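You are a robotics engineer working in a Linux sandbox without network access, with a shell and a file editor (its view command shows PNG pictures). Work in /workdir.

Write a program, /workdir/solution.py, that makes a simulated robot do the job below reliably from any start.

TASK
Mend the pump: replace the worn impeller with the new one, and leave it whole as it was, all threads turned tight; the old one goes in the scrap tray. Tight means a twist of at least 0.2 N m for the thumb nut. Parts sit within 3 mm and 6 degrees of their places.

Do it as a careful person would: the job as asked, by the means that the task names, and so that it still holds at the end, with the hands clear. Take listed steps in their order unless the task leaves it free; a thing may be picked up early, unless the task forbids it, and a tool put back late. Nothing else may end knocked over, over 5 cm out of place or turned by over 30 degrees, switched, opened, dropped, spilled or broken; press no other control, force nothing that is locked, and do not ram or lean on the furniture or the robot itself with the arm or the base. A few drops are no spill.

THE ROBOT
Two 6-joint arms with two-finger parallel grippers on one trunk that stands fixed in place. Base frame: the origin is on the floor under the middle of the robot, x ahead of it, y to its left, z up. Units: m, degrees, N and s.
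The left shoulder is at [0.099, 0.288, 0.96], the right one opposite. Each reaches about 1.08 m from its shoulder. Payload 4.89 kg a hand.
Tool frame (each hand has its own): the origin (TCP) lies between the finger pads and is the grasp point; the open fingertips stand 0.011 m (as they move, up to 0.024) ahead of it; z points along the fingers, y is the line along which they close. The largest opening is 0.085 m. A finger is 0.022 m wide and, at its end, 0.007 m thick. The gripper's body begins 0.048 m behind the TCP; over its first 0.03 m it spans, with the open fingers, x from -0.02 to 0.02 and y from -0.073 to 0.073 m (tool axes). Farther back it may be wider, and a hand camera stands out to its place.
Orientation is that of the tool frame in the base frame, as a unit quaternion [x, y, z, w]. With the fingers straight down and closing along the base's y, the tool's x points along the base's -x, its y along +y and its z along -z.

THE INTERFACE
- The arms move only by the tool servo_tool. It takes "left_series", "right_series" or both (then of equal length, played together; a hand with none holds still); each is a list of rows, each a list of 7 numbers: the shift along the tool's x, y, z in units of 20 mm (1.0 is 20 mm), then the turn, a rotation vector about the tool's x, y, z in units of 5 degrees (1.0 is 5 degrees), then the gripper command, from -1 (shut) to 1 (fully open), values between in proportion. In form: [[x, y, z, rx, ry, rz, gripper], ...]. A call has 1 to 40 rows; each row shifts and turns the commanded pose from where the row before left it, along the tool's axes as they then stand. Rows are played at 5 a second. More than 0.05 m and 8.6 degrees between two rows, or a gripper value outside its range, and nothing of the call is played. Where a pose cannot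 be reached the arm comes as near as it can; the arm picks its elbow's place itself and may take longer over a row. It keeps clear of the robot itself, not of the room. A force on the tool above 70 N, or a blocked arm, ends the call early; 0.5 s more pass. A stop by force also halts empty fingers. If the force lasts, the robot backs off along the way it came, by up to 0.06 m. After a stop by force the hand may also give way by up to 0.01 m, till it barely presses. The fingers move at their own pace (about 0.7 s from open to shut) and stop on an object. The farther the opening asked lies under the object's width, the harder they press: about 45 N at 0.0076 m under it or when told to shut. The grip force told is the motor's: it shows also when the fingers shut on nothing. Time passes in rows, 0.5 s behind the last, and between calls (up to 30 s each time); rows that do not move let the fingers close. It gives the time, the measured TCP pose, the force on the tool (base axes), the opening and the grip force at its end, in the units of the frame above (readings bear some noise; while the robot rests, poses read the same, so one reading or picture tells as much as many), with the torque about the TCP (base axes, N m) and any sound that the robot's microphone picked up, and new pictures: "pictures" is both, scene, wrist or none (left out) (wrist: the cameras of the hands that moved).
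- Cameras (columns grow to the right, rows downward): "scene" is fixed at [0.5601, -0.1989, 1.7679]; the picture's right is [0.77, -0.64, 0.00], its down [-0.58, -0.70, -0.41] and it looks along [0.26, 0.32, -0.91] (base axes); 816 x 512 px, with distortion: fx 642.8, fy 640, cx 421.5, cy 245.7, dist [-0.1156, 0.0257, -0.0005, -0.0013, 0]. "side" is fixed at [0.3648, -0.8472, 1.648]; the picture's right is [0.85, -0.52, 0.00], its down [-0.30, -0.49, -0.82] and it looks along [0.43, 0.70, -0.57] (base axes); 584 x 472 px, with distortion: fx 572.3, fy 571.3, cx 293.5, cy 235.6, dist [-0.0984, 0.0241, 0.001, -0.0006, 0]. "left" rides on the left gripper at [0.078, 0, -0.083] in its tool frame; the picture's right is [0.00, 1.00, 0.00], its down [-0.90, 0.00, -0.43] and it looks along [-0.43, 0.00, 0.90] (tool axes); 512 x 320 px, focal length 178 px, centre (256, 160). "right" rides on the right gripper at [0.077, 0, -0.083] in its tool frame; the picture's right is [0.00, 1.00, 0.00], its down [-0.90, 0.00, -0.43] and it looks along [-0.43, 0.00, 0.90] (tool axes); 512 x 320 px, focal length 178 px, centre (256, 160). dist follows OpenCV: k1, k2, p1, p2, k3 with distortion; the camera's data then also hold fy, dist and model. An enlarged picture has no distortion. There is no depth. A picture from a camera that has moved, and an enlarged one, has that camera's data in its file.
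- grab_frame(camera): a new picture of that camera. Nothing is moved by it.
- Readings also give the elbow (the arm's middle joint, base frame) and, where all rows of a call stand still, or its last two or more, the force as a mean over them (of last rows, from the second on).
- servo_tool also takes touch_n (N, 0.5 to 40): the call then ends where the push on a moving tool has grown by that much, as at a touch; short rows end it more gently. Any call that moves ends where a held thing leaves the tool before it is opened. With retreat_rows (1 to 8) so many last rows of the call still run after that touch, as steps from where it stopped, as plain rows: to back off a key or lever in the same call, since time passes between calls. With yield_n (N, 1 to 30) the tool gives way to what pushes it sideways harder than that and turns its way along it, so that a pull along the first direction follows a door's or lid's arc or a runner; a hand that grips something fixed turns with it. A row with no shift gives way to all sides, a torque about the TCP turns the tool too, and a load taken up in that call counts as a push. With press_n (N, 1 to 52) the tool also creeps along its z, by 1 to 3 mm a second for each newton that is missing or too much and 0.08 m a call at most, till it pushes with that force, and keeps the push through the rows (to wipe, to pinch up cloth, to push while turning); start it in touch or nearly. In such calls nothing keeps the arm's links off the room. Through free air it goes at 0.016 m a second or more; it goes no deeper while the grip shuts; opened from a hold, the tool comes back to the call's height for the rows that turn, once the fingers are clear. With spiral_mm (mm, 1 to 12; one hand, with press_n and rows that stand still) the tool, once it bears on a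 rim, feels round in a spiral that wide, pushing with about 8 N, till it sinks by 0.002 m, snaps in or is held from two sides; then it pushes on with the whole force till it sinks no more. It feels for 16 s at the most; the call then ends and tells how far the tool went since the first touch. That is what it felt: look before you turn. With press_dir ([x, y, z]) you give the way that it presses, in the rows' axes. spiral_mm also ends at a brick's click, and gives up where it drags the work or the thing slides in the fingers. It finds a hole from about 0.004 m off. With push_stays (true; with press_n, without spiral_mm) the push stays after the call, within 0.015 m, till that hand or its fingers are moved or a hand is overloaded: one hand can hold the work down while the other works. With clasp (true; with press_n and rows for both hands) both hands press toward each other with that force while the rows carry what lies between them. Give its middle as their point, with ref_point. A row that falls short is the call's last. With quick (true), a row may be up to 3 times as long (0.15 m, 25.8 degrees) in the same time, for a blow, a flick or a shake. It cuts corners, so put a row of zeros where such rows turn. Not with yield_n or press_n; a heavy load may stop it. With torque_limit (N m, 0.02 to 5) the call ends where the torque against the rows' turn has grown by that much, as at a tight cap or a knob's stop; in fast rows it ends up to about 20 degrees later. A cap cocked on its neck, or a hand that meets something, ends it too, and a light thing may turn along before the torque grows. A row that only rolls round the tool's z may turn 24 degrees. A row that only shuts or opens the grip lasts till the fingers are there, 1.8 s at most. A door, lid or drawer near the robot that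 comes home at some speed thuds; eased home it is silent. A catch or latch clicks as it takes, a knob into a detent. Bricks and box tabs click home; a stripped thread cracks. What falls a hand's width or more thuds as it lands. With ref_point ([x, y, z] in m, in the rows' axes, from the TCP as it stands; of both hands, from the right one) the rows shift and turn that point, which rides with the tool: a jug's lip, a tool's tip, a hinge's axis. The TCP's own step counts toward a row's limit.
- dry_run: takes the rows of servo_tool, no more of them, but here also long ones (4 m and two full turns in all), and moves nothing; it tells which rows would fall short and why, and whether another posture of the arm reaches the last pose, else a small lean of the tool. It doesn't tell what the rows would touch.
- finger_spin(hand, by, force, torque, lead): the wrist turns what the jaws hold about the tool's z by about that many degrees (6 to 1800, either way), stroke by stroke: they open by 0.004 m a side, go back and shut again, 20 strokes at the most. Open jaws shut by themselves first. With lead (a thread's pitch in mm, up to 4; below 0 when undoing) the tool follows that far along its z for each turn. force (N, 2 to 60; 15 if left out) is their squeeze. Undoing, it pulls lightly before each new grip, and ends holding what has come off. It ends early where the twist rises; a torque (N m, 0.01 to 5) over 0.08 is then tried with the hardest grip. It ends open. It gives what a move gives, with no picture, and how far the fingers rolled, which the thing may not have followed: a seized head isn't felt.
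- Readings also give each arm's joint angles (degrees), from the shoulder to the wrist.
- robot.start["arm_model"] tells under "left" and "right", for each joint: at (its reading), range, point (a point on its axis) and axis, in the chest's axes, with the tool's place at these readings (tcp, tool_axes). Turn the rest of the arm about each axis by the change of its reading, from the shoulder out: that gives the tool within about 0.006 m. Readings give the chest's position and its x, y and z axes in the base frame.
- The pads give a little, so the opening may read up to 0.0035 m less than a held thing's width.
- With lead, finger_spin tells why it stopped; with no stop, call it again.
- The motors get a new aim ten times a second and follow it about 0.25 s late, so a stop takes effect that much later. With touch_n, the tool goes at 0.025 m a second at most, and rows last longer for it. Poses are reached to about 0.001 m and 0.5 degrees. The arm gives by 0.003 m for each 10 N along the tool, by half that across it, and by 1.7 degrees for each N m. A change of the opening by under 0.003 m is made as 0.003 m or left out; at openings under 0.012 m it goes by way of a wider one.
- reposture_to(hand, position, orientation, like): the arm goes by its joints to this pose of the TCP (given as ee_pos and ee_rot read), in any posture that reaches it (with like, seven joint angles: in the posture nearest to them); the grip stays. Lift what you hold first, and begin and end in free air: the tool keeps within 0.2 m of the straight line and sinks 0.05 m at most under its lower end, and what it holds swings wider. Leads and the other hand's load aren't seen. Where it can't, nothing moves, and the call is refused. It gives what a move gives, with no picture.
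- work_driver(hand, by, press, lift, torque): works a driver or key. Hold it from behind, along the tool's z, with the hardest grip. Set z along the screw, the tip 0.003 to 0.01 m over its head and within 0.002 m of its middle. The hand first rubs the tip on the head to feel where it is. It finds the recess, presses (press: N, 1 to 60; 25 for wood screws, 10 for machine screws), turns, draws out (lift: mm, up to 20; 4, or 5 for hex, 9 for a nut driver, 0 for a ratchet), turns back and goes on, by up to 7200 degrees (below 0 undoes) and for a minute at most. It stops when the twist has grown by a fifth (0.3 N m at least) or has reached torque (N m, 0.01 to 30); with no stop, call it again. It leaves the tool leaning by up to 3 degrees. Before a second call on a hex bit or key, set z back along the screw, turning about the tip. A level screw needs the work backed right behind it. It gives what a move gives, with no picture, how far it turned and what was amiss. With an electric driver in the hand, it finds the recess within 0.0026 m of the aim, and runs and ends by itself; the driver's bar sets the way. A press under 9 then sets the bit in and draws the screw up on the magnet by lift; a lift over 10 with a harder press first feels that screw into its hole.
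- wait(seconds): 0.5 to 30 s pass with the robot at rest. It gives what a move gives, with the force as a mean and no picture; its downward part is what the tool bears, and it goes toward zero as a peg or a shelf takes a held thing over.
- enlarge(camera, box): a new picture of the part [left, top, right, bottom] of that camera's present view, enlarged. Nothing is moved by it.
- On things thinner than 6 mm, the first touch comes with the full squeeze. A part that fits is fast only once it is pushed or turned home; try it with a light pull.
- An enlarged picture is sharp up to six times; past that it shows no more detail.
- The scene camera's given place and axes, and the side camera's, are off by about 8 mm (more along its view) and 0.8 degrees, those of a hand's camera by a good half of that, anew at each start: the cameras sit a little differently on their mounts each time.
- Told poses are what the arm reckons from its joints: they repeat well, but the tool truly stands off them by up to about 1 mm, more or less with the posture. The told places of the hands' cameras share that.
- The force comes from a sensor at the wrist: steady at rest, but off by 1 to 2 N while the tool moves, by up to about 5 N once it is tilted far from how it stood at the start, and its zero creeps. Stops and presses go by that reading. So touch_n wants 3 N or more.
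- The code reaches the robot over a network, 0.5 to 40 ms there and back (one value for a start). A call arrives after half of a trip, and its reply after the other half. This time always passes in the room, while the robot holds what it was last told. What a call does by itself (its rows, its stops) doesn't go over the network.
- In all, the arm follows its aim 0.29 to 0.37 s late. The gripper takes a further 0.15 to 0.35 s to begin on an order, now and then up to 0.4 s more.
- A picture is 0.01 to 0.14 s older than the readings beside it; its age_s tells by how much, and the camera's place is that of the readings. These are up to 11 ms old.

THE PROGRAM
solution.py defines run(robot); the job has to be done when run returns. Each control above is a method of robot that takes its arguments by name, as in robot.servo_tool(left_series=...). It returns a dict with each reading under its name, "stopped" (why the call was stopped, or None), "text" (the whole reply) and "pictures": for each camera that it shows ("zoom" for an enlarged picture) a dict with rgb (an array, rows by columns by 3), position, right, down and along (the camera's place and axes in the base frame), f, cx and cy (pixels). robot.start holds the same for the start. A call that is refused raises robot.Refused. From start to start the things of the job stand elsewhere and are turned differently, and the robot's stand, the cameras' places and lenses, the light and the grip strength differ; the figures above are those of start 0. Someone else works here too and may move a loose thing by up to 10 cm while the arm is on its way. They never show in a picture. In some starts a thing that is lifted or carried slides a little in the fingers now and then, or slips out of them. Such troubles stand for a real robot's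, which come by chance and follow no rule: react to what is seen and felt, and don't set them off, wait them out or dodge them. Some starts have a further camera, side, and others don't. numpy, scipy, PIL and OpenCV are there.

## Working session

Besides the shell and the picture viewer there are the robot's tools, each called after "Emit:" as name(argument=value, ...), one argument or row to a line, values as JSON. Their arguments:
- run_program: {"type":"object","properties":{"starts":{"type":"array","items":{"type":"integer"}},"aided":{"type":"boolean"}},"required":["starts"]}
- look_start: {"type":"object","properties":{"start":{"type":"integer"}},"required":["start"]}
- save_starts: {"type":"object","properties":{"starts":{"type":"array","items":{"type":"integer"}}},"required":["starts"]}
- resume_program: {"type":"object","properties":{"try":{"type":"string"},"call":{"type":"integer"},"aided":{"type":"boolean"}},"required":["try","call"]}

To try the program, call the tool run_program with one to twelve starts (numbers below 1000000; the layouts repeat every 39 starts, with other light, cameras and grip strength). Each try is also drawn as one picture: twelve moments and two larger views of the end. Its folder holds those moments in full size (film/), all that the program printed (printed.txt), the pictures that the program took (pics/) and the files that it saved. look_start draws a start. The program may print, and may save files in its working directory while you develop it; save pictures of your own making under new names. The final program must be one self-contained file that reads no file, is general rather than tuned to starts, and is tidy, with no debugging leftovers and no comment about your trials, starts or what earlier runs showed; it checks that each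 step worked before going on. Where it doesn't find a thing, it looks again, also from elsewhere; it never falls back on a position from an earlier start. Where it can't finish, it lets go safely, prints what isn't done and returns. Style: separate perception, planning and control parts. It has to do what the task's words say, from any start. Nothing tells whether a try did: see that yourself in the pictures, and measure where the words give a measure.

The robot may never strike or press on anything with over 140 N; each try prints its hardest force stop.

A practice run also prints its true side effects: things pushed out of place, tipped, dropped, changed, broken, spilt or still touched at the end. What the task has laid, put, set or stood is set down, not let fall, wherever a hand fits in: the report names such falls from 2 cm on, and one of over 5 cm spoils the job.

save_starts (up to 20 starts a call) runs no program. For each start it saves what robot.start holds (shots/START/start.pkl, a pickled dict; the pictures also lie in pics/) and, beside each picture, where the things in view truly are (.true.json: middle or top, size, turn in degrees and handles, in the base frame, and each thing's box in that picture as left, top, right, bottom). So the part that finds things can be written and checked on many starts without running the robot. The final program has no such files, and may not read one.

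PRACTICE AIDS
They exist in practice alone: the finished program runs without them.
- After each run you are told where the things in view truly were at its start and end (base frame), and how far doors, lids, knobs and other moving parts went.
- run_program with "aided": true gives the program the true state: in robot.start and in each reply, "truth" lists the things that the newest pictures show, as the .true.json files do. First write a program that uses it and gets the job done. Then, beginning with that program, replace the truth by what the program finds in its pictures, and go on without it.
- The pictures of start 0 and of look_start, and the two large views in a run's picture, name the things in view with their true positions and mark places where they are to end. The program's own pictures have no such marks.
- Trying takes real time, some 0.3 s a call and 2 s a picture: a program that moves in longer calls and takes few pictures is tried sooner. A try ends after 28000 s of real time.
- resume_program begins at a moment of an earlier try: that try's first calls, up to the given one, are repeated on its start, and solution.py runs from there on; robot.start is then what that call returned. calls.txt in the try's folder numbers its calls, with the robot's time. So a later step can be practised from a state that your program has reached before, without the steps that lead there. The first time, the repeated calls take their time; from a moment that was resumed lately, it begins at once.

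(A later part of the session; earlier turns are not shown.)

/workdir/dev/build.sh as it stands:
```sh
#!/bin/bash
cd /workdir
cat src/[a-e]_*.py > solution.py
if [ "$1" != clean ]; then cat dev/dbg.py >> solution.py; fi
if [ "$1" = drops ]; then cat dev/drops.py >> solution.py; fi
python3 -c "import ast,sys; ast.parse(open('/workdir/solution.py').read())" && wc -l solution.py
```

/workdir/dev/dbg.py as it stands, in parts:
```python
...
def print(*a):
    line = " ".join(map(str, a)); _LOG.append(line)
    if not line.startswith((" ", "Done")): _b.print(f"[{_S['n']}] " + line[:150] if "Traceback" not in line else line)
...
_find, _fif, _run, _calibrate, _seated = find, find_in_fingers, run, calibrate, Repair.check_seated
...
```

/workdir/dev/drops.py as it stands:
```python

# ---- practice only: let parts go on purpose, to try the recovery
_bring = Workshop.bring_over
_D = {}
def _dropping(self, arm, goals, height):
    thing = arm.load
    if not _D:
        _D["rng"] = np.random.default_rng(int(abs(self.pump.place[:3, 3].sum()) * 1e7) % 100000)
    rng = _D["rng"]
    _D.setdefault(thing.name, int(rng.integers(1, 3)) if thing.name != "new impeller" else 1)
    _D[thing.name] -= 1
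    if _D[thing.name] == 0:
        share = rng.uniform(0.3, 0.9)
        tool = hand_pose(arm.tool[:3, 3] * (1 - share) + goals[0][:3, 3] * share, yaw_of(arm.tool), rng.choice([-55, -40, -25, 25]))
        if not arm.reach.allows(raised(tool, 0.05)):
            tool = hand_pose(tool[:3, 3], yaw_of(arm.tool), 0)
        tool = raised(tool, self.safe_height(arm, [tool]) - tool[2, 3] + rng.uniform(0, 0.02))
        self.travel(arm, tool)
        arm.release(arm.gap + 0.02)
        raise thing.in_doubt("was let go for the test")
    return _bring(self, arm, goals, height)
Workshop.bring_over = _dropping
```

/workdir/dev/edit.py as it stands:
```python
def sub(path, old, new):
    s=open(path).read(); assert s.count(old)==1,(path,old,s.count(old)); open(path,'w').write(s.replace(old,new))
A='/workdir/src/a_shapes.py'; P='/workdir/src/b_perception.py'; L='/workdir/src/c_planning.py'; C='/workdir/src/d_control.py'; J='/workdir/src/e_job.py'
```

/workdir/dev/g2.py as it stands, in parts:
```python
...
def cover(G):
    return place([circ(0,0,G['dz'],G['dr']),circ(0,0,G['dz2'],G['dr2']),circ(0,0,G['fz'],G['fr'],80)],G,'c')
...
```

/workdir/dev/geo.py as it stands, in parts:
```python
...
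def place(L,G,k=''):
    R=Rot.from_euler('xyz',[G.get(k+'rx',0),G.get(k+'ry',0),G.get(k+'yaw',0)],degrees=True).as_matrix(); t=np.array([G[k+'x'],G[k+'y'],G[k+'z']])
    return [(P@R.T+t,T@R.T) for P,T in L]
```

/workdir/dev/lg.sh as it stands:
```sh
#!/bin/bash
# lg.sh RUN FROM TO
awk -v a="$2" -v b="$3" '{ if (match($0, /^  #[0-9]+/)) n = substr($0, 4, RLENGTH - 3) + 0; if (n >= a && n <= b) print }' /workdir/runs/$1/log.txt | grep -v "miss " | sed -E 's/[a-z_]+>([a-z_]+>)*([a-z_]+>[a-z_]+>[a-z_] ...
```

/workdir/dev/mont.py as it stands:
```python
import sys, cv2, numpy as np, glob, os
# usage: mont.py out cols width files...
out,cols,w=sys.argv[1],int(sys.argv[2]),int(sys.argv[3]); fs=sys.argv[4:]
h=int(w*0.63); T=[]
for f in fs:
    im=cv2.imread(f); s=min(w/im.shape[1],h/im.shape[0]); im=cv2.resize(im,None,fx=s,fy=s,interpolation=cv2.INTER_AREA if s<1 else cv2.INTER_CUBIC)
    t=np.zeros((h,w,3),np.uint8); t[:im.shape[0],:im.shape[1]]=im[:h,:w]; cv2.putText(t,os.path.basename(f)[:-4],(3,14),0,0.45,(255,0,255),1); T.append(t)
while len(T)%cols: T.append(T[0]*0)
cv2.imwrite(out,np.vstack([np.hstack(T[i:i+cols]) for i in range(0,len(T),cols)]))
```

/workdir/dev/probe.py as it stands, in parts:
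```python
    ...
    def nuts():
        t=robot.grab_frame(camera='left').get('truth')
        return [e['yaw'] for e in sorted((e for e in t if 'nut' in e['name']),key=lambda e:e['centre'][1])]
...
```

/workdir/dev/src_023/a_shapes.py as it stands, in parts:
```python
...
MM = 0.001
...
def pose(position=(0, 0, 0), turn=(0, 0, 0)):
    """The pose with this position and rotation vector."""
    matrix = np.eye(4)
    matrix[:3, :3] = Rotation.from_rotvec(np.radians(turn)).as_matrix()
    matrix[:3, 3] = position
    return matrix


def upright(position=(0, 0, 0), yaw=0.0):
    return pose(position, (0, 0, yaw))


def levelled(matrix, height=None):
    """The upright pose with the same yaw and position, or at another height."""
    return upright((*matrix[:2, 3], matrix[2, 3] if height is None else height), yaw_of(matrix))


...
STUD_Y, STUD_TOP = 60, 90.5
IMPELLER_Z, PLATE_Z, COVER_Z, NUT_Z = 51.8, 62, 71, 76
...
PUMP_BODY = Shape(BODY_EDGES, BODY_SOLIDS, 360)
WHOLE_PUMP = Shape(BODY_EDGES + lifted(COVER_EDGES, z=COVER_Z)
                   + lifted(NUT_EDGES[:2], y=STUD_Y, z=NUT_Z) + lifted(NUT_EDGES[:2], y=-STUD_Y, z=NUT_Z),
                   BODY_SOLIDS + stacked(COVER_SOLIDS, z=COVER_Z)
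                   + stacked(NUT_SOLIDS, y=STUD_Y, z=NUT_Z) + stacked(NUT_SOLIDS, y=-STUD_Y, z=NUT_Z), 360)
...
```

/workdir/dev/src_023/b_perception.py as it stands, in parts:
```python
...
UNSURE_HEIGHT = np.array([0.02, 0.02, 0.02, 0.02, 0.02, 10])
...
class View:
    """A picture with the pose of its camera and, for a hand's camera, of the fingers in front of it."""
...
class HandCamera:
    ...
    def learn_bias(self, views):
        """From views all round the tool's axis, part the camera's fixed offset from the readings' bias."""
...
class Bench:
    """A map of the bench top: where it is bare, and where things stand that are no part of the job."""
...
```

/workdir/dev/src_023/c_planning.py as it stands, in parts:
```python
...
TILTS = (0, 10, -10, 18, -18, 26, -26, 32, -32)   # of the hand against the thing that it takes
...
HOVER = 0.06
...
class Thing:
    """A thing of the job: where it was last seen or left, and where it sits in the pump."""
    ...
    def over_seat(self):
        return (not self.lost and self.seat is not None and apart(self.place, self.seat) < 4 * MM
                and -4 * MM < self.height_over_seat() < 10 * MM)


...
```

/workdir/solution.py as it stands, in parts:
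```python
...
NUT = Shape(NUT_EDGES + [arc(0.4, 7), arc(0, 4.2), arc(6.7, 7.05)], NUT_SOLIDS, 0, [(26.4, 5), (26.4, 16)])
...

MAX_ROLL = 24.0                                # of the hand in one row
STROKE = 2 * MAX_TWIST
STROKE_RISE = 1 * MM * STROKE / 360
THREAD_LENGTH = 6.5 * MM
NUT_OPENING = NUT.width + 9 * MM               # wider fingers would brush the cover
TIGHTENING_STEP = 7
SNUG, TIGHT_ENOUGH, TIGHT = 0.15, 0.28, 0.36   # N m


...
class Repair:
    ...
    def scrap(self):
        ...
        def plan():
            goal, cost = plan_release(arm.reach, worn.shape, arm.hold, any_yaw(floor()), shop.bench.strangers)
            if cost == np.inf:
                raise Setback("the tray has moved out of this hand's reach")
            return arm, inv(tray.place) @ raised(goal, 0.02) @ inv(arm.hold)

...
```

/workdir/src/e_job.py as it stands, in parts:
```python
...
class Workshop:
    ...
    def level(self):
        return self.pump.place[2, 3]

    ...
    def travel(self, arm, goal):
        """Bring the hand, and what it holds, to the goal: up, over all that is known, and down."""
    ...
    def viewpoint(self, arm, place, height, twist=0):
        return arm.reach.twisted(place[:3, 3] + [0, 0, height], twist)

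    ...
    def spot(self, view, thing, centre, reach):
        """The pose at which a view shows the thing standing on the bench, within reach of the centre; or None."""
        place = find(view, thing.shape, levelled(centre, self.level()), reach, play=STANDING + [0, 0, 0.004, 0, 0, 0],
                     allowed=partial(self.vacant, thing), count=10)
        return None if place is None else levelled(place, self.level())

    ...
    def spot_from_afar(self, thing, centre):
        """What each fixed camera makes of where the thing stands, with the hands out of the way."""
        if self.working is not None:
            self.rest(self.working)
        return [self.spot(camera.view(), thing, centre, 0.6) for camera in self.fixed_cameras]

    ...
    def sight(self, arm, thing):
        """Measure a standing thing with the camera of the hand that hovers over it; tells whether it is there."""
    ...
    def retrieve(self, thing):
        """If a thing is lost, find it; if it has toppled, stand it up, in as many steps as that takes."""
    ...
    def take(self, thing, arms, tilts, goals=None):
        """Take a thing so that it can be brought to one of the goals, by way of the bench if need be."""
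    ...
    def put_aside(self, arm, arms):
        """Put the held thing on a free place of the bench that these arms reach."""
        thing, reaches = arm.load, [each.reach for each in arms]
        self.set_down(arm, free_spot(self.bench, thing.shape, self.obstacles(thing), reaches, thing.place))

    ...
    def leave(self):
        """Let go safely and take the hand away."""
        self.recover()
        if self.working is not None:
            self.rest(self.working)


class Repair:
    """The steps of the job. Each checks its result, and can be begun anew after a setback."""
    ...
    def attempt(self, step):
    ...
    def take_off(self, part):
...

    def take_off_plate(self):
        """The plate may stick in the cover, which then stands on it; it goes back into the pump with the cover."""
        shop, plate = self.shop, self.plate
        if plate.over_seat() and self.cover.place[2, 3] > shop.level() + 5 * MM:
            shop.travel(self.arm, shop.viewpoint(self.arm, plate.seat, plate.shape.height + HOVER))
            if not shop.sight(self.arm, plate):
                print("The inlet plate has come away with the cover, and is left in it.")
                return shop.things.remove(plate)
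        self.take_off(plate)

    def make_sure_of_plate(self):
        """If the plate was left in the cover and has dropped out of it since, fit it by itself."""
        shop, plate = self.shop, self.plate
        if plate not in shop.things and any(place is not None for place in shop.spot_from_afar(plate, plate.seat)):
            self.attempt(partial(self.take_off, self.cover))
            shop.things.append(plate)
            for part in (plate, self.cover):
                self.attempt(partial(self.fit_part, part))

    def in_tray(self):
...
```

```bash
cd /workdir && grep -l "come away with" runs/*/printed.txt runs/*/log.txt 2>/dev/null; grep -H -A3 "come away with" runs/*/printed.txt | cut -c1-160; echo; grep -c . /dev/null; grep -lE "Looking for the inlet" runs/*/printed.txt | tr '\n' ' '; echo; dev/lg.sh 031_start67 149 164 170 | grep -E "l [0-9]+r"; python3 dev/mont.py dev/m.png 3 420 runs/031_start67/o159* runs/031_start67/o164* runs/031_start67/o257* runs/031_start67/o266* runs/031_start67/o264_062* runs/031_start67/o283*
```

```text
runs/031_start67/printed.txt
runs/031_start67/log.txt
runs/031_start67/printed.txt:[167] The inlet plate has come away with the cover, and is left in it.
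runs/031_start67/printed.txt-[198] Setback: the new impeller is not seen between the fingers.
runs/031_start67/printed.txt-[200] Looking for the new impeller.
runs/031_start67/printed.txt-[283] Looking for the inlet plate.

0
runs/011_start9/printed.txt runs/016_start57/printed.txt runs/017_start41/printed.txt runs/017_start43/printed.txt runs/017_start45/printed.txt runs/017_start46/printed.txt runs/018_start41/printed.txt runs/018_start43/printed.txt runs/018_start45/printed.txt runs/018_start47/printed.txt runs/019_start80/printed.txt runs/019_start88/printed.txt runs/020_start42/printed.txt runs/020_start45/printed.txt runs/020_start46/printed.txt runs/020_start47/printed.txt runs/020_start50/printed.txt runs/021_start49/printed.txt runs/021_start52/printed.txt runs/021_start53/printed.txt runs/022_start48/printed.txt runs/022_start51/printed.txt runs/022_start54/printed.txt runs/022_start55/printed.txt runs/022_start57/printed.txt runs/022_start58/printed.txt runs/023_start21/printed.txt runs/031_start67/printed.txt 
  #149 t321 l 7r  p[835.9 109.3 906.3] yaw-0.2 lean179.8 j7 12 gap58.0 F[0.3 0.4 0. ] Tz0.010 hover>travel>move
  #151 t324 l 4r  p[835.5 109.9 873.9] yaw0.3 lean179.9 j7 13 gap58.0 F[-0.3 -0.1  0.5] Tz0.020 reach_down>settle>move
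  #152 t326 l 7r {'touch_n': 5.0} p[835.6 109.7 847.3] yaw0.3 lean179.8 j7 13 gap58.0 F[ 0.5 -0.2 -0.1] Tz0.030 grasp>reach_down>feel
  #154 t329 l 1r  p[835.8 109.8 847.4] yaw-0.1 lean179.9 j7 12 gap42.0 F[1.1 0.1 0.3] Tz-0.060 grasp>shut_on>set_fingers
  #155 t330 l 5r {'touch_n': 15} p[836.9 110.2 871.6] yaw0.1 lean179.8 j7 13 gap42.0 F[-0.5 -0.2 -1.5] Tz-0.010 grasp>lift>feel
  #156 t332 l 2r  p[837.1 110.8 884.7] yaw0.1 lean179.8 j7 12 gap42.0 F[ 0.  -0.1 -1.7] Tz0.000 bring_over>travel>move
  #157 t334 l 9r  p[926.5 330.1 885. ] yaw0.1 lean179.8 j7 -3 gap42.0 F[ 0.  -0.2 -0.7] Tz0.010 bring_over>travel>move
  #158 t335 l 3r  p[926.9 330.1 831.3] yaw0.1 lean179.9 j7 -3 gap42.0 F[ 0.2 -0.1 -0.4] Tz0.020 bring_over>travel>move
  #160 t343 l 2r  p[926.6 329.2 830.8] yaw0.1 lean179.9 j7 -3 gap42.0 F[ 0.6  0.2 -0.4] Tz0.010 put_aside>set_down>move
  #161 t346 l 18r {'touch_n': 5.0} p[927.  329.4 785.3] yaw0.1 lean179.9 j7 -3 gap42.0 F[ 0.  -0.1  0.5] Tz0.010 put_aside>set_down>feel STOP row 14 (left hand): touch; t
  #162 t347 l 1r  p[927.  329.4 785.2] yaw0.1 lean179.9 j7 -3 gap58.4 F[ 0.1  0.  -0.2] Tz0.010 set_down>release>set_fingers
  #163 t349 l 5r  p[926.8 329.4 844.5] yaw0.1 lean180.0 j7 -3 gap58.4 F[ 0.6  0.1 -0.4] Tz0.010 set_down>back_off>move
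```

View /workdir/dev/m.png

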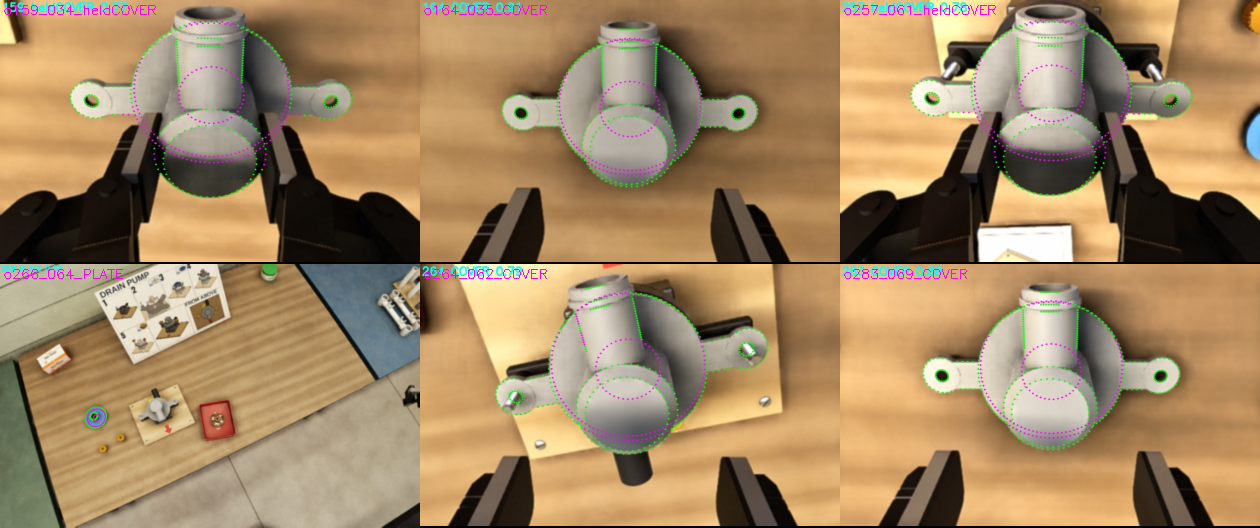

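```bash
cd /workdir && for r in 011_start9 016_start57 019_start80 019_start88; do echo == $r; cut -c1-140 runs/$r/printed.txt | grep -iE -B1 -A1 "plate" | head -8; done; grep -nE "truth (inlet|pump cover)" runs/011_start9/log.txt | cut -c1-130 | head -20; grep -nE "truth (inlet|pump cover)" runs/019_start88/log.txt | cut -c1-130 | head; grep -nE "truth (inlet|pump cover)" runs/019_start80/log.txt | cut -c1-130 | head; ls dev/e*.py | tr '\n' ' '; grep -l "come away" dev/e*.py
```

```text
== 011_start9
      truth new impeller [0.897, 0.02, 0.739] yaw -52.0 tilt 0 foot [0.725, 0.753]
      truth inlet plate [0.885, 0.26, 0.799] yaw -90.0 tilt 0 foot [0.787, 0.812]
      truth pump cover [0.879, 0.26, 0.821] yaw -90.0 tilt 0 foot [0.796, 0.846]
--
  #71 enlarge {'camera': 'left', 'box': [206, 170, 311, 235]} take_off>put_aside>set_down>check_hold>view_of_load>view
      truth inlet plate [0.885, 0.26, 0.8] yaw -90.0 tilt 0 foot [0.787, 0.812]
      truth pump cover [0.878, 0.26, 0.821] yaw -90.0 tilt 0 foot [0.796, 0.847]
--
== 016_start57
[155] Setback: the inlet plate slipped out of the fingers.
[157] Looking for the inlet plate.
[328] Setback: the second nut slipped out of the fingers.
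== 019_start80
[140] Setback: something is in the way of the cover.
[152] Looking for the inlet plate.
[263] Looking for the inlet plate.
[453] sim 857.6 real 1515 calls 453
== 019_start88
[247] Setback: the inlet plate is not seen between the fingers.
[249] Looking for the inlet plate.
[446] sim 860.0 real 1568 calls 446
3:      truth pump cover [0.879, 0.11, 0.821] yaw -90.0 tilt 0 foot [0.796, 0.846]
60:      truth inlet plate [0.885, 0.11, 0.799] yaw -90.0 tilt 0 foot [0.787, 0.812]
128:      truth pump cover [0.878, 0.109, 0.821] yaw -90.0 tilt 1 foot [0.796, 0.847]
202:      truth pump cover [0.878, 0.109, 0.821] yaw -90.0 tilt 0 foot [0.796, 0.846]
236:      truth pump cover [0.759, 0.439, 0.805] yaw -75.0 tilt 0 foot [0.78, 0.83]
245:      truth pump cover [0.76, 0.439, 0.75] yaw -75.0 tilt 0 foot [0.725, 0.775]
270:      truth inlet plate [0.775, 0.29, 0.792] yaw -75.0 tilt 0 foot [0.779, 0.805]
279:      truth inlet plate [0.775, 0.29, 0.737] yaw -75.0 tilt 0 foot [0.725, 0.75]
439:      truth inlet plate [0.728, 0.324, 0.737] yaw -75.0 tilt 0 foot [0.725, 0.75]
482:      truth inlet plate [0.885, 0.11, 0.823] yaw -75.0 tilt 0 foot [0.81, 0.835]
3:      truth pump cover [0.829, 0.16, 0.821] yaw -90.0 tilt 0 foot [0.796, 0.846]
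60:      truth inlet plate [0.835, 0.16, 0.799] yaw -90.0 tilt 0 foot [0.787, 0.812]
128:      truth pump cover [0.828, 0.16, 0.821] yaw -90.0 tilt 0 foot [0.796, 0.846]
200:      truth pump cover [0.828, 0.159, 0.821] yaw -90.0 tilt 0 foot [0.796, 0.846]
234:      truth inlet plate [0.927, 0.407, 0.738] yaw -73.0 tilt 1 foot [0.725, 0.751]
235:      truth pump cover [0.918, 0.399, 0.805] yaw -75.0 tilt 0 foot [0.78, 0.83]
246:      truth pump cover [0.709, 0.487, 0.804] yaw -75.0 tilt 0 foot [0.779, 0.829]
255:      truth pump cover [0.709, 0.489, 0.75] yaw -75.0 tilt 0 foot [0.725, 0.775]
271:      truth inlet plate [0.926, 0.406, 0.737] yaw -73.0 tilt 0 foot [0.725, 0.75]
303:      truth inlet plate [0.725, 0.339, 0.79] yaw -89.0 tilt 1 foot [0.777, 0.803]
dev/e1.py dev/e10.py dev/e11.py dev/e12.py dev/e13.py dev/e14.py dev/e15.py dev/e16.py dev/e17.py dev/e18.py dev/e19.py dev/e2.py dev/e20.py dev/e21.py dev/e22.py dev/e23.py dev/e24.py dev/e3.py dev/e4.py dev/e5.py dev/e6.py dev/e7.py dev/e8.py dev/e9.py dev/edit.py dev/explib.py dev/e11.pygrep: runs/011_start9/log.txt: No such file or directory
```

```bash
cd /workdir/dev && cat > e25.py <<'E'
from edit import *
sub(J, '''    def take_off_plate(self):
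        """The plate may stick in the cover, which then stands on it; it goes back into the pump with the cover."""
        shop, plate = self.shop, self.plate
        if plate.over_seat() and self.cover.place[2, 3] > shop.level() + 5 * MM:
            shop.travel(self.arm, shop.viewpoint(self.arm, plate.seat, plate.shape.height + HOVER))
            if not shop.sight(self.arm, plate):
                print("The inlet plate has come away with the cover, and is left in it.")
                return shop.things.remove(plate)
        self.take_off(plate)

    def make_sure_of_plate(self):
        """If the plate was left in the cover and has dropped out of it since, fit it by itself."""
        shop, plate = self.shop, self.plate
        if plate not in shop.things and any(place is not None for place in shop.spot_from_afar(plate, plate.seat)):
            self.attempt(partial(self.take_off, self.cover))
            shop.things.append(plate)
            for part in (plate, self.cover):
                self.attempt(partial(self.fit_part, part))
''', '''    def plate_in_cover(self):
        """Whether the plate has come away with the cover: the cover stands high, and the plate is not in the pump."""
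        shop, plate = self.shop, self.plate
        shop.retrieve(self.cover)
        if self.cover.place[2, 3] < shop.level() + 5 * MM:
            return False
        if plate.over_seat():
            shop.travel(self.arm, shop.viewpoint(self.arm, plate.seat, plate.shape.height + HOVER))
            shop.sight(self.arm, plate)
        return plate.lost

    def take_off_plate(self):
        """A plate that is in the cover is parted from it by moving the cover on; if it sticks, it is left in it."""
        shop, plate = self.shop, self.plate
        for _ in range(2):
            if self.plate_in_cover():
                print("The inlet plate has come away with the cover.")
                plate.place = levelled(self.cover.place, shop.level())
                arm = shop.take(self.cover, shop.arms, TILTS)
                shop.put_aside(arm, {arm, self.arm})
        if self.plate_in_cover():
            shop.things.remove(plate)
        else:
            self.take_off(plate)

    def make_sure_of_plate(self):
        """If the plate was left in the cover and has dropped out of it since, fit it by itself."""
        shop, plate = self.shop, self.plate
        if plate in shop.things:
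            return
        places = [place for place in shop.spot_from_afar(plate, plate.seat) if place is not None]
        if places:
            plate.place = places[0]
            shop.things.append(plate)
            for step, part in ((self.take_off, self.cover), (self.fit_part, plate), (self.fit_part, self.cover)):
                self.attempt(partial(step, part))
''')
E
python3 e25.py; cd ..; grep -E "calibrate|find (NEW|TRAY|WHOLE)" runs/031_start67/log.txt | head -16 | cut -c1-200; sed -n '163,165p' runs/031_start67/calls.txt
```

```text
    find WHOLE_PUMP guess [850.   0. 730.   0.   0.   0.] -> [848.8 108.6 732.9   0.1  -0.2  -0.7] share 0.80 (2.0s)
    find WHOLE_PUMP guess [848.8 108.6 732.9   0.    0.   -0.7] -> [848.8 108.6 733.1   0.1  -0.2  -0.7] share 0.80 (0.3s)
    find WHOLE_PUMP guess [848.8 108.6 733.1   0.    0.   -0.7] -> [835.6 108.7 721.7   0.    0.   -0.3] share 0.90 (2.5s)
    find WHOLE_PUMP guess [835.6 108.7 721.7   0.    0.   -0.3] -> [835.6 108.7 721.7   0.    0.   -0.3] share 0.89 (0.3s)
    find WHOLE_PUMP guess [835.6 108.7 725.1   0.    0.   -0.3] -> [833.9 112.2 721.8  -0.   -0.2  -0.3] share 0.84 (0.4s)
    find WHOLE_PUMP guess [833.9 112.2 721.8   0.    0.   -0.3] -> [833.9 112.2 721.8  -0.   -0.2  -0.3] share 0.83 (0.2s)
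    find WHOLE_PUMP guess [835.6 108.7 725.1   0.    0.   -0.3] -> [833.8 109.9 722.    0.1  -0.1  -0.3] share 0.86 (0.4s)
    find WHOLE_PUMP guess [833.8 109.9 722.    0.    0.   -0.3] -> [833.8 109.9 722.    0.1  -0.1  -0.3] share 0.86 (0.3s)
    find WHOLE_PUMP guess [835.6 108.7 725.1   0.    0.   -0.3] -> [835.8 108.6 722.    0.    0.   -0.3] share 0.85 (0.4s)
    find WHOLE_PUMP guess [835.8 108.6 722.    0.    0.   -0.3] -> [835.8 108.6 722.    0.    0.   -0.3] share 0.84 (0.3s)
    find WHOLE_PUMP guess [835.6 108.7 725.1   0.    0.   -0.3] -> [837.4 110.4 721.9  -0.2  -0.   -0.3] share 0.87 (0.4s)
    find WHOLE_PUMP guess [837.4 110.4 721.9   0.    0.   -0.3] -> [837.4 110.4 721.9  -0.2  -0.   -0.3] share 0.87 (0.2s)
    find WHOLE_PUMP guess [835.6 108.7 725.1   0.    0.   -0.3] -> [836.3 112.8 721.9  -0.1  -0.1  -0.3] share 0.88 (0.4s)
    find WHOLE_PUMP guess [836.3 112.8 721.9   0.    0.   -0.3] -> [836.3 112.8 721.9  -0.1  -0.1  -0.3] share 0.88 (0.2s)
    calibrate [835.5 109.8 725.1  -0.   -0.   -0.1] mount [ 1.67  0.23 -3.14 -0.08  0.1  -0.25] share 0.86
  #24 t47 l 16r  p[ 480.8  519.9 1039.5] yaw31.6 lean179.9 j7 0 gap85.3 F[0.  0.  0.1] Tz0.000 get_ready>survey>calibrate_helper>travel>rest>travel>move
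163 349.1 s servo_tool
164 349.1 s enlarge
165 351.8 s servo_tool
```

Emit:
save_starts(
  starts=[67],
)

```text
shots/67: start.pkl, pics/000_scene.true.json, pics/000_right.true.json, pics/000_left.true.json, pics/000_side.true.json
```

```bash
cd /workdir && grep -E "calibrate \[" runs/031_start67/log.txt; ls runs/031_start67 | grep -E "^v0[0-3].*WHOLE"; cat > dev/resume67.py <<'E'

# ---- resume harness (development only)
import glob as _glob, types as _types
def _resumed(robot):
    first = _pickle.load(open("/workdir/shots/67/start.pkl", "rb"))
    start = dict(first); start.update({k: v for k, v in robot.start.items() if k != "pictures"}); robot.start = start
    repair = Repair(robot); shop = repair.shop
    left, right = shop.arms
    def load(name):
        d = _pickle.load(open(name, "rb"))["view"]; return _types.SimpleNamespace(**d)
    names = sorted(_glob.glob("/workdir/runs/031_start67/v0*_find_WHOLE_PUMP.pkl"))
    left.camera.learn_bias([load(n) for n in names[4:14:2]])
    left.camera.mount = pose(np.array([1.67, 0.23, -3.14]) * MM, (-0.08, 0.1, -0.25))
    right.camera.mount = pose(np.array(_RIGHT[:3]) * MM, _RIGHT[3:])
    shop.pump = pump = Thing("pump", WHOLE_PUMP, upright((0.8355, 0.1098, 0.7251), -0.1))
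    shop.things = [pump]; repair.arm = shop.working = left
    views = [View(first["pictures"][c.name], c.frame) for c in shop.fixed_cameras]
    for camera, view in zip(shop.fixed_cameras, views):
        place = _find(view, WHOLE_PUMP, pump.place, 0.06, 5, UNSURE_HEIGHT, count=2)
        camera.frame = view.frame = pump.place @ inv(place) @ view.frame
    seats = {repair.nuts[0]: (STUD_Y, NUT_Z), repair.nuts[1]: (-STUD_Y, NUT_Z), repair.cover: (0, COVER_Z), repair.plate: (0, PLATE_Z), repair.worn: (0, IMPELLER_Z)}
    for part, (y, z) in seats.items():
        part.place = part.seat = pump.place @ pose((0, y * MM, z * MM))
    for thing in (repair.new, repair.tray):
        thing.place = shop.spot(views[0], thing, pump.place, 0.7)
    shop.bench = Bench(views[0], pump.place, [pump, repair.new, repair.tray])
    pump.shape = PUMP_BODY
    shop.things += [*seats, repair.new, repair.tray]
    repair.nuts[0].place, repair.nuts[1].place = upright((0.816, 0.27, 0.7251)), upright((0.8062, 0.3403, 0.7251))
    repair.cover.place = upright((0.9259, 0.3293, 0.735), 0.1)
    steps = repair.steps()[4:10]
    if _LEAVE_IN:
        assert repair.plate_in_cover(); shop.things.remove(repair.plate); steps.pop(0)
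    for name, step in steps:
        repair.attempt(step); print(f"Finished: {name}.")
    shop.leave()
_run = _resumed
E

```

```text
    calibrate [835.5 109.8 725.1  -0.   -0.   -0.1] mount [ 1.67  0.23 -3.14 -0.08  0.1  -0.25] share 0.86
    calibrate [835.5 109.8 725.1  -0.   -0.   -0.1] mount [ 0.53 -1.96  1.68 -0.63  0.07 -0.3 ] share 0.84
v006_001_find_WHOLE_PUMP.pkl
v006_002_find_WHOLE_PUMP.pkl
v008_003_find_WHOLE_PUMP.pkl
v008_004_find_WHOLE_PUMP.pkl
v015_005_find_WHOLE_PUMP.pkl
v015_006_find_WHOLE_PUMP.pkl
v017_007_find_WHOLE_PUMP.pkl
v017_008_find_WHOLE_PUMP.pkl
v019_009_find_WHOLE_PUMP.pkl
v019_010_find_WHOLE_PUMP.pkl
v021_011_find_WHOLE_PUMP.pkl
v021_012_find_WHOLE_PUMP.pkl
v023_013_find_WHOLE_PUMP.pkl
v023_014_find_WHOLE_PUMP.pkl
v026_015_find_WHOLE_PUMP.pkl
v026_016_find_WHOLE_PUMP.pkl
v026_017_find_WHOLE_PUMP.pkl
v026_018_find_WHOLE_PUMP.pkl
```

```bash
cd /workdir && dev/build.sh && { cat dev/resume67.py; echo "_RIGHT=[0.53,-1.96,1.68,-0.63,0.07,-0.3]; _LEAVE_IN=False"; } >> solution.py
```

```text
1879 solution.py
```

Emit:
resume_program(
  try="031_start67",
  call=164,
  aided=true,
)

```text
start 67: the program ran to its end; ended at 609 s after 145 calls; force stops 0; side effects: none; picture: runs/033_start67/film.png
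truly, at the start (base frame, m): new impeller middle [0.811, -0.249, 0.739], turned -3.0 degrees; pump cover middle [0.829, 0.11, 0.821], turned -90.0 degrees; thumb nut middle [0.835, 0.17, 0.809], turned -90.0 degrees; thumb nut middle [0.835, 0.05, 0.809], turned -90.0 degrees; scrap tray top [0.729, -0.057, 0.729], turned -16.0 degrees; scrap tray middle [0.729, -0.057, 0.737], turned -16.0 degrees
truly, at the end (base frame, m): new impeller middle [0.835, 0.11, 0.791], turned 90.0 degrees; inlet plate middle [0.835, 0.109, 0.799], turned -90.0 degrees; pump cover middle [0.829, 0.11, 0.821], turned -90.0 degrees; thumb nut middle [0.816, 0.27, 0.733], turned -57.0 degrees; thumb nut middle [0.806, 0.34, 0.733], turned -59.0 degrees; worn impeller middle [0.729, -0.057, 0.743], turned -129.0 degrees; scrap tray top [0.729, -0.057, 0.729], turned -16.0 degrees
[5] The inlet plate has come away with the cover.
[20] Setback: something is in the way of the cover.
[28] Looking for the inlet plate.
[39] Finished: take off the inlet plate.
[62] Finished: put the worn impeller in the scrap tray.
[100] Finished: fit the new impeller.
[119] Finished: fit the inlet plate.
[142] Finished: fit the cover.
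[142] Finished: make sure of the inlet plate.
[145] sim 609.0 real 458 calls 145
```

```bash
cd /workdir && sed -i 's/_LEAVE_IN=False/_LEAVE_IN=True/' solution.py
```

```text
(no output)
```

Emit:
resume_program(
  try="031_start67",
  call=164,
  aided=true,
)

```text
start 67: the program ran to its end; ended at 683 s after 185 calls; force stops 0; side effects: none; picture: runs/034_start67/film.png
truly, at the start (base frame, m): new impeller middle [0.811, -0.249, 0.739], turned -3.0 degrees; pump cover middle [0.829, 0.11, 0.821], turned -90.0 degrees; thumb nut middle [0.835, 0.17, 0.809], turned -90.0 degrees; thumb nut middle [0.835, 0.05, 0.809], turned -90.0 degrees; scrap tray top [0.729, -0.057, 0.729], turned -16.0 degrees; scrap tray middle [0.729, -0.057, 0.737], turned -16.0 degrees
truly, at the end (base frame, m): new impeller middle [0.835, 0.109, 0.791], turned 90.0 degrees; inlet plate middle [0.835, 0.11, 0.799], turned -90.0 degrees; pump cover middle [0.829, 0.11, 0.821], turned -90.0 degrees; thumb nut middle [0.816, 0.27, 0.733], turned -57.0 degrees; thumb nut middle [0.806, 0.34, 0.733], turned -59.0 degrees; worn impeller middle [0.729, -0.058, 0.743], turned -120.0 degrees; scrap tray top [0.729, -0.057, 0.729], turned -16.0 degrees
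[27] Finished: put the worn impeller in the scrap tray.
[35] Setback: the new impeller is not seen between the fingers.
[37] Looking for the new impeller.
[86] Finished: fit the new impeller.
[86] Finished: fit the inlet plate.
[110] Finished: fit the cover.
[129] Looking for the inlet plate.
[182] Finished: make sure of the inlet plate.
[185] sim 683.4 real 533 calls 185
```

```bash
cd /workdir && dev/lg.sh 033_start67 5 39 175 | grep -vE "hover|enlarge"
```

```text
      truth worn impeller [0.835, 0.11, 0.791] yaw -90.0 tilt 0 foot [0.777, 0.805]
      truth leaflet [1.169, -0.073, 0.858] yaw -87.0 tilt 0 foot [0.725, 0.99]
    find PLATE guess [835.5 109.8 787.1   0.    0.   -0.1] -> None share 0.00 (0.1s)
    find PLATE guess [835.5 109.8 787.1   0.    0.   -0.1] -> None share 0.00 (0.1s)
The inlet plate has come away with the cover.
    find COVER guess [925.9 329.3 735.    0.    0.    0.1] -> [925.9 329.3 735.   -0.    0.    0.1] share 0.89 (1.6s)
  #10 t366 l 4r  p[925.2 330.  811.9] yaw-0.2 lean179.7 j7 -3 gap58.4 F[-0.1 -0.4 -0.2] Tz0.020 reach_down>settle>move
  #11 t368 l 2r  p[926.1 329.6 812. ] yaw-0.2 lean179.7 j7 -3 gap58.4 F[-0.5 -0.1 -0.2] Tz0.010 reach_down>settle>move
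  #12 t370 l 7r {'touch_n': 5.0} p[926.5 329.4 785.8] yaw0.2 lean179.7 j7 -3 gap58.4 F[-0.3  0.   0.3] Tz0.010 grasp>reach_down>feel
    grasp COVER [ 0.2  0.1  0.1 -0.1  0.  -0.1] share 0.76
  #14 t372 l 1r  p[926.1 329.5 786. ] yaw0.3 lean179.7 j7 -3 gap42.0 F[-0.3  0.6 -0.1] Tz0.020 grasp>shut_on>set_fingers
  #15 t374 l 5r {'touch_n': 15} p[926.2 329.4 809.6] yaw0.3 lean179.7 j7 -3 gap42.0 F[ 0.2  0.2 -1.4] Tz0.000 grasp>lift>feel
  #16 t375 l 2r  p[926.1 329.3 828.2] yaw0.3 lean179.7 j7 -3 gap42.0 F[-0.1  0.5 -1.6] Tz0.000 bring_over>travel>move
  #17 t377 l 9r  p[705.7 289.6 832.2] yaw0.3 lean179.7 j7 -0 gap42.0 F[ 0.8  0.1 -0.9] Tz0.000 bring_over>travel>move
      truth inlet plate [0.705, 0.29, 0.779] yaw -90.0 tilt 7 foot [0.762, 0.796]
      truth pump cover [0.699, 0.29, 0.805] yaw -90.0 tilt 0 foot [0.78, 0.831]
    held COVER at [-0.  0. 51.] change [ 0.2  0.2  0.1 -0.1  0.2 -0.1] share 0.76 (6.0s)
  #19 t384 l 2r  p[705.7 289.6 832.1] yaw0.3 lean179.7 j7 -0 gap42.0 F[ 0.7  0.3 -0.9] Tz0.010 put_aside>set_down>move
  #20 t387 l 18r {'touch_n': 5.0} p[706.  289.9 801.6] yaw0.2 lean179.7 j7 -0 gap42.0 F[0.3 0.1 1.4] Tz0.020 put_aside>set_down>feel STOP row 10 (left hand): touch; the comman
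Setback: something is in the way of the cover.
  #21 t388 l 3r  p[705.8 289.8 831.5] yaw0.3 lean179.7 j7 -0 gap42.0 F[ 0.1  0.  -1.3] Tz0.000 recover>back_off>move
  #22 t391 l 9r  p[885.1 440.2 831.2] yaw45.0 lean179.7 j7 34 gap42.0 F[-0.1 -0.2 -0.7] Tz0.020 bring_over>travel>move
      truth pump cover [0.88, 0.435, 0.804] yaw -45.0 tilt 0 foot [0.779, 0.829]
    held COVER at [ 0.2  0.2 51.1] change [ 0.3 -0.  -0.1  0.   0.3 -0. ] share 0.80 (5.4s)
  #24 t397 l 2r  p[885.7 440.4 830.8] yaw45.0 lean179.7 j7 34 gap42.0 F[-0.2 -0.1 -0.7] Tz0.010 put_aside>set_down>move
  #25 t401 l 18r {'touch_n': 5.0} p[885.9 440.5 777. ] yaw45.0 lean179.7 j7 34 gap42.0 F[-0.2 -0.2  0.9] Tz0.000 put_aside>set_down>feel STOP row 16 (left hand): touch; the co
  #26 t402 l 1r  p[885.9 440.5 776.9] yaw45.0 lean179.7 j7 34 gap58.4 F[0.  0.3 0.2] Tz0.020 set_down>release>set_fingers
  #27 t404 l 5r  p[885.5 440.7 837.1] yaw45.0 lean179.7 j7 34 gap58.4 F[-0.2 -0.1 -0.8] Tz0.000 set_down>back_off>move
      truth pump cover [0.881, 0.436, 0.75] yaw -45.0 tilt 0 foot [0.725, 0.775]
    find COVER guess [885.5 440.  725.1   0.    0.   44.9] -> [885.9 440.2 725.2  -0.    0.   44.9] share 0.84 (1.6s)
Looking for the inlet plate.
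  #29 t408 l 7r  p[925.5 329.4 935.4] yaw3.1 lean179.7 j7 0 gap58.4 F[ 0.1  0.8 -0.8] Tz0.000 sightings>travel>move
  #30 grab_frame {'camera': 'left'} seek>sightings>view
    find PLATE guess [925.9 329.3 725.1   0.    0.    0.1] -> None share 0.00 (0.4s)
    find PLATE guess [835.5 109.8 787.1   0.    0.   -0.1] -> None share 0.00 (0.1s)
    tumbled PLATE 49 places -> None share [0] (4.6s)
  #32 t416 l 14r  p[ 480.4  520.8 1040.2] yaw31.6 lean180.0 j7 0 gap58.4 F[ 0.8 -0.3 -0.6] Tz0.010 rest>travel>move
  #33 grab_frame {'camera': 'scene'} sightings>spot_from_afar>view
      truth inlet plate [0.698, 0.292, 0.737] yaw -90.0 tilt 0 foot [0.725, 0.75]
    find PLATE guess [925.9 329.3 725.1   0.    0.    0.1] -> [698.1 293.3 723.5  -0.   -0.    0.1] share 0.92 (0.7s)
  #34 grab_frame {'camera': 'side'} sightings>spot_from_afar>view
    find PLATE guess [925.9 329.3 725.1   0.    0.    0.1] -> [697.6 296.  723.4  -0.   -0.    0.1] share 0.82 (0.6s)
  #35 t419 l 1r  p[ 480.5  520.8 1040.2] yaw31.6 lean179.8 j7 0 gap85.3 F[ 0.5 -0.4 -0.2] Tz0.020 seek>inspect>set_fingers
  #36 t422 l 12r  p[696.8 292.4 788.6] yaw40.2 lean179.5 j7 40 gap85.3 F[-0.1  0.8  0.4] Tz0.020 inspect>travel>move
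  #38 t426 l 12r  p[698.1 293.2 788.6] yaw-39.5 lean179.9 j7 -40 gap85.3 F[0.  0.5 0. ] Tz0.020 inspect>travel>move
    tumbled PLATE 1 places -> (([698.3, 291.5, 737.8]), 'lean', 0, [-0.0, -0.0, 1.0]) share [0.87, 0.88] (6.1s)
Finished: take off the inlet plate.
```

```bash
cd /workdir/dev && cat > e26.py <<'E'
from edit import *
sub(J, "the tray has moved out of this hand's reach", "the tray is out of this hand's reach")
sub(C, '''MAX_ROLL = 24.0                                # of the hand in one row
''', '''MAX_ROLL = 24.0   # of the hand in one row
''')
sub(C, '''NUT_OPENING = NUT.width + 9 * MM               # wider fingers would brush the cover
''', '''NUT_OPENING = NUT.width + 9 * MM   # wider fingers would brush the cover
''')
sub(C, '''SNUG, TIGHT_ENOUGH, TIGHT = 0.15, 0.28, 0.36   # N m
''', '''SNUG, TIGHT = 0.15, 0.36   # N m
TIGHT_ENOUGH = 0.28        # N m, if the fingers slip before they bring up the full twist
''')
E
python3 e26.py; cd ..; dev/build.sh clean; python3 dev/names.py | grep -v "unused local"; awk 'length>120' solution.py | wc -l; diff dev/final_023.py solution.py; grep -nE "open\(|truth|pickle|start [0-9]|debug" solution.py; md5sum solution.py; cp solution.py dev/final_035.py
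```

```text
1791 solution.py
unused run
0
1005a1006
> MAX_ROLL = 24.0   # of the hand in one row
1010c1011,1013
< SNUG, TIGHT = 0.15, 0.32           # N m
---
> TIGHTENING_STEP = 7
> SNUG, TIGHT = 0.15, 0.36   # N m
> TIGHT_ENOUGH = 0.28        # N m, if the fingers slip before they bring up the full twist
1041c1044
<     def _rolling_rows(self, angle, rise=0.0, pace=24.0):
---
>     def _rolling_rows(self, angle, rise=0.0):
1043,1044c1046,1047
<         count = int(abs(angle) / pace + 0.999) or 1
<         return [self._row((0, 0, -rise / count), (0, 0, -np.clip(angle / count, -pace, pace)))] * count
---
>         count = int(abs(angle) / MAX_ROLL + 0.999) or 1
>         return [self._row((0, 0, -rise / count), (0, 0, -np.clip(angle / count, -MAX_ROLL, MAX_ROLL)))] * count
1142,1147c1145,1156
<     def tighten(self):
<         """Turn the gripped nut slowly; tells whether it bears the twist, and whether it did so from the first."""
<         twist, torque = self.reach.twist(self.tool), self.torque
<         stopped = self._play(self._rolling_rows(-170, 0, 4.5), torque_limit=TIGHT)
<         at_once = bool(stopped) and twist - self.reach.twist(self.tool) < 22
<         return at_once or abs(self.torque - torque) > 0.8 * TIGHT, at_once
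---
>     def tighten(self, unloaded):
>         """Turn the gripped nut on in steps, for one stroke at most, until it bears the full twist.
> 
>         The twist is read at rest, where the sensor is steady; unloaded is its reading with open fingers.
>         Gives the twist borne after each step, which is low wherever the fingers slip over the knurl.
>         """
>         borne = []
>         while max(borne, default=0) < TIGHT and len(borne) < STROKE // TIGHTENING_STEP:
>             if self._play(self._rolling_rows(-TIGHTENING_STEP) + [self._row()] * 2):
>                 raise Setback(f"the {self.side} hand ran into something")
>             borne.append(self.torque - unloaded)
>         return borne
1623,1624c1632,1633
<     def take_off_plate(self):
<         """The plate may stick in the cover, which then stands on it; it goes back into the pump with the cover."""
---
>     def plate_in_cover(self):
>         """Whether the plate has come away with the cover: the cover stands high, and the plate is not in the pump."""
1626c1635,1638
<         if plate.over_seat() and self.cover.place[2, 3] > shop.level() + 5 * MM:
---
>         shop.retrieve(self.cover)
>         if self.cover.place[2, 3] < shop.level() + 5 * MM:
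>             return False
>         if plate.over_seat():
1628,1631c1640,1655
<             if not shop.sight(self.arm, plate):
<                 print("The inlet plate has come away with the cover, and is left in it.")
<                 return shop.things.remove(plate)
<         self.take_off(plate)
---
>             shop.sight(self.arm, plate)
>         return plate.lost
> 
>     def take_off_plate(self):
>         """A plate that is in the cover is parted from it by moving the cover on; if it sticks, it is left in it."""
>         shop, plate = self.shop, self.plate
>         for _ in range(2):
>             if self.plate_in_cover():
>                 print("The inlet plate has come away with the cover.")
>                 plate.place = levelled(self.cover.place, shop.level())
>                 arm = shop.take(self.cover, shop.arms, TILTS)
>                 shop.put_aside(arm, {arm, self.arm})
>         if self.plate_in_cover():
>             shop.things.remove(plate)
>         else:
>             self.take_off(plate)
1636,1637c1660,1664
<         if plate not in shop.things and any(place is not None for place in shop.spot_from_afar(plate, plate.seat)):
<             self.attempt(partial(self.take_off, self.cover))
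---
>         if plate in shop.things:
>             return
>         places = [place for place in shop.spot_from_afar(plate, plate.seat) if place is not None]
>         if places:
>             plate.place = places[0]
1639,1640c1666,1667
<             for part in (plate, self.cover):
<                 self.attempt(partial(self.fit_part, part))
---
>             for step, part in ((self.take_off, self.cover), (self.fit_part, plate), (self.fit_part, self.cover)):
>                 self.attempt(partial(step, part))
1655c1682
<                 raise Setback("the tray has moved out of this hand's reach")
---
>                 raise Setback("the tray is out of this hand's reach")
1728c1755
<         """Tighten a nut until it bears the twist; tells whether it did so without giving way."""
---
>         """Tighten a nut until it bears the twist; tells whether it did so within a few steps."""
1731,1735c1758,1765
<         for grips in range(6):
<             self.arm.regrip_nut(nut, 90)
<             bears, at_once = self.arm.tighten()
<             if at_once or (bears and grips):
<                 self.arm.set_fingers(NUT_OPENING)
---
>         arm, borne = self.arm, []
>         unloaded = arm.torque
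>         for _ in range(3):
>             arm.regrip_nut(nut, MAX_TWIST)
>             borne += arm.tighten(unloaded)
>             if max(borne) >= TIGHT_ENOUGH:
>                 print(f"The {nut.name} bears a twist of {max(borne):.2f} N m.")
>                 arm.set_fingers(NUT_OPENING)
1738c1768
<                 return at_once and not grips
---
>                 return len(borne) <= 6
012a4e7604783020c0a57f28f44f48f6  solution.py
```

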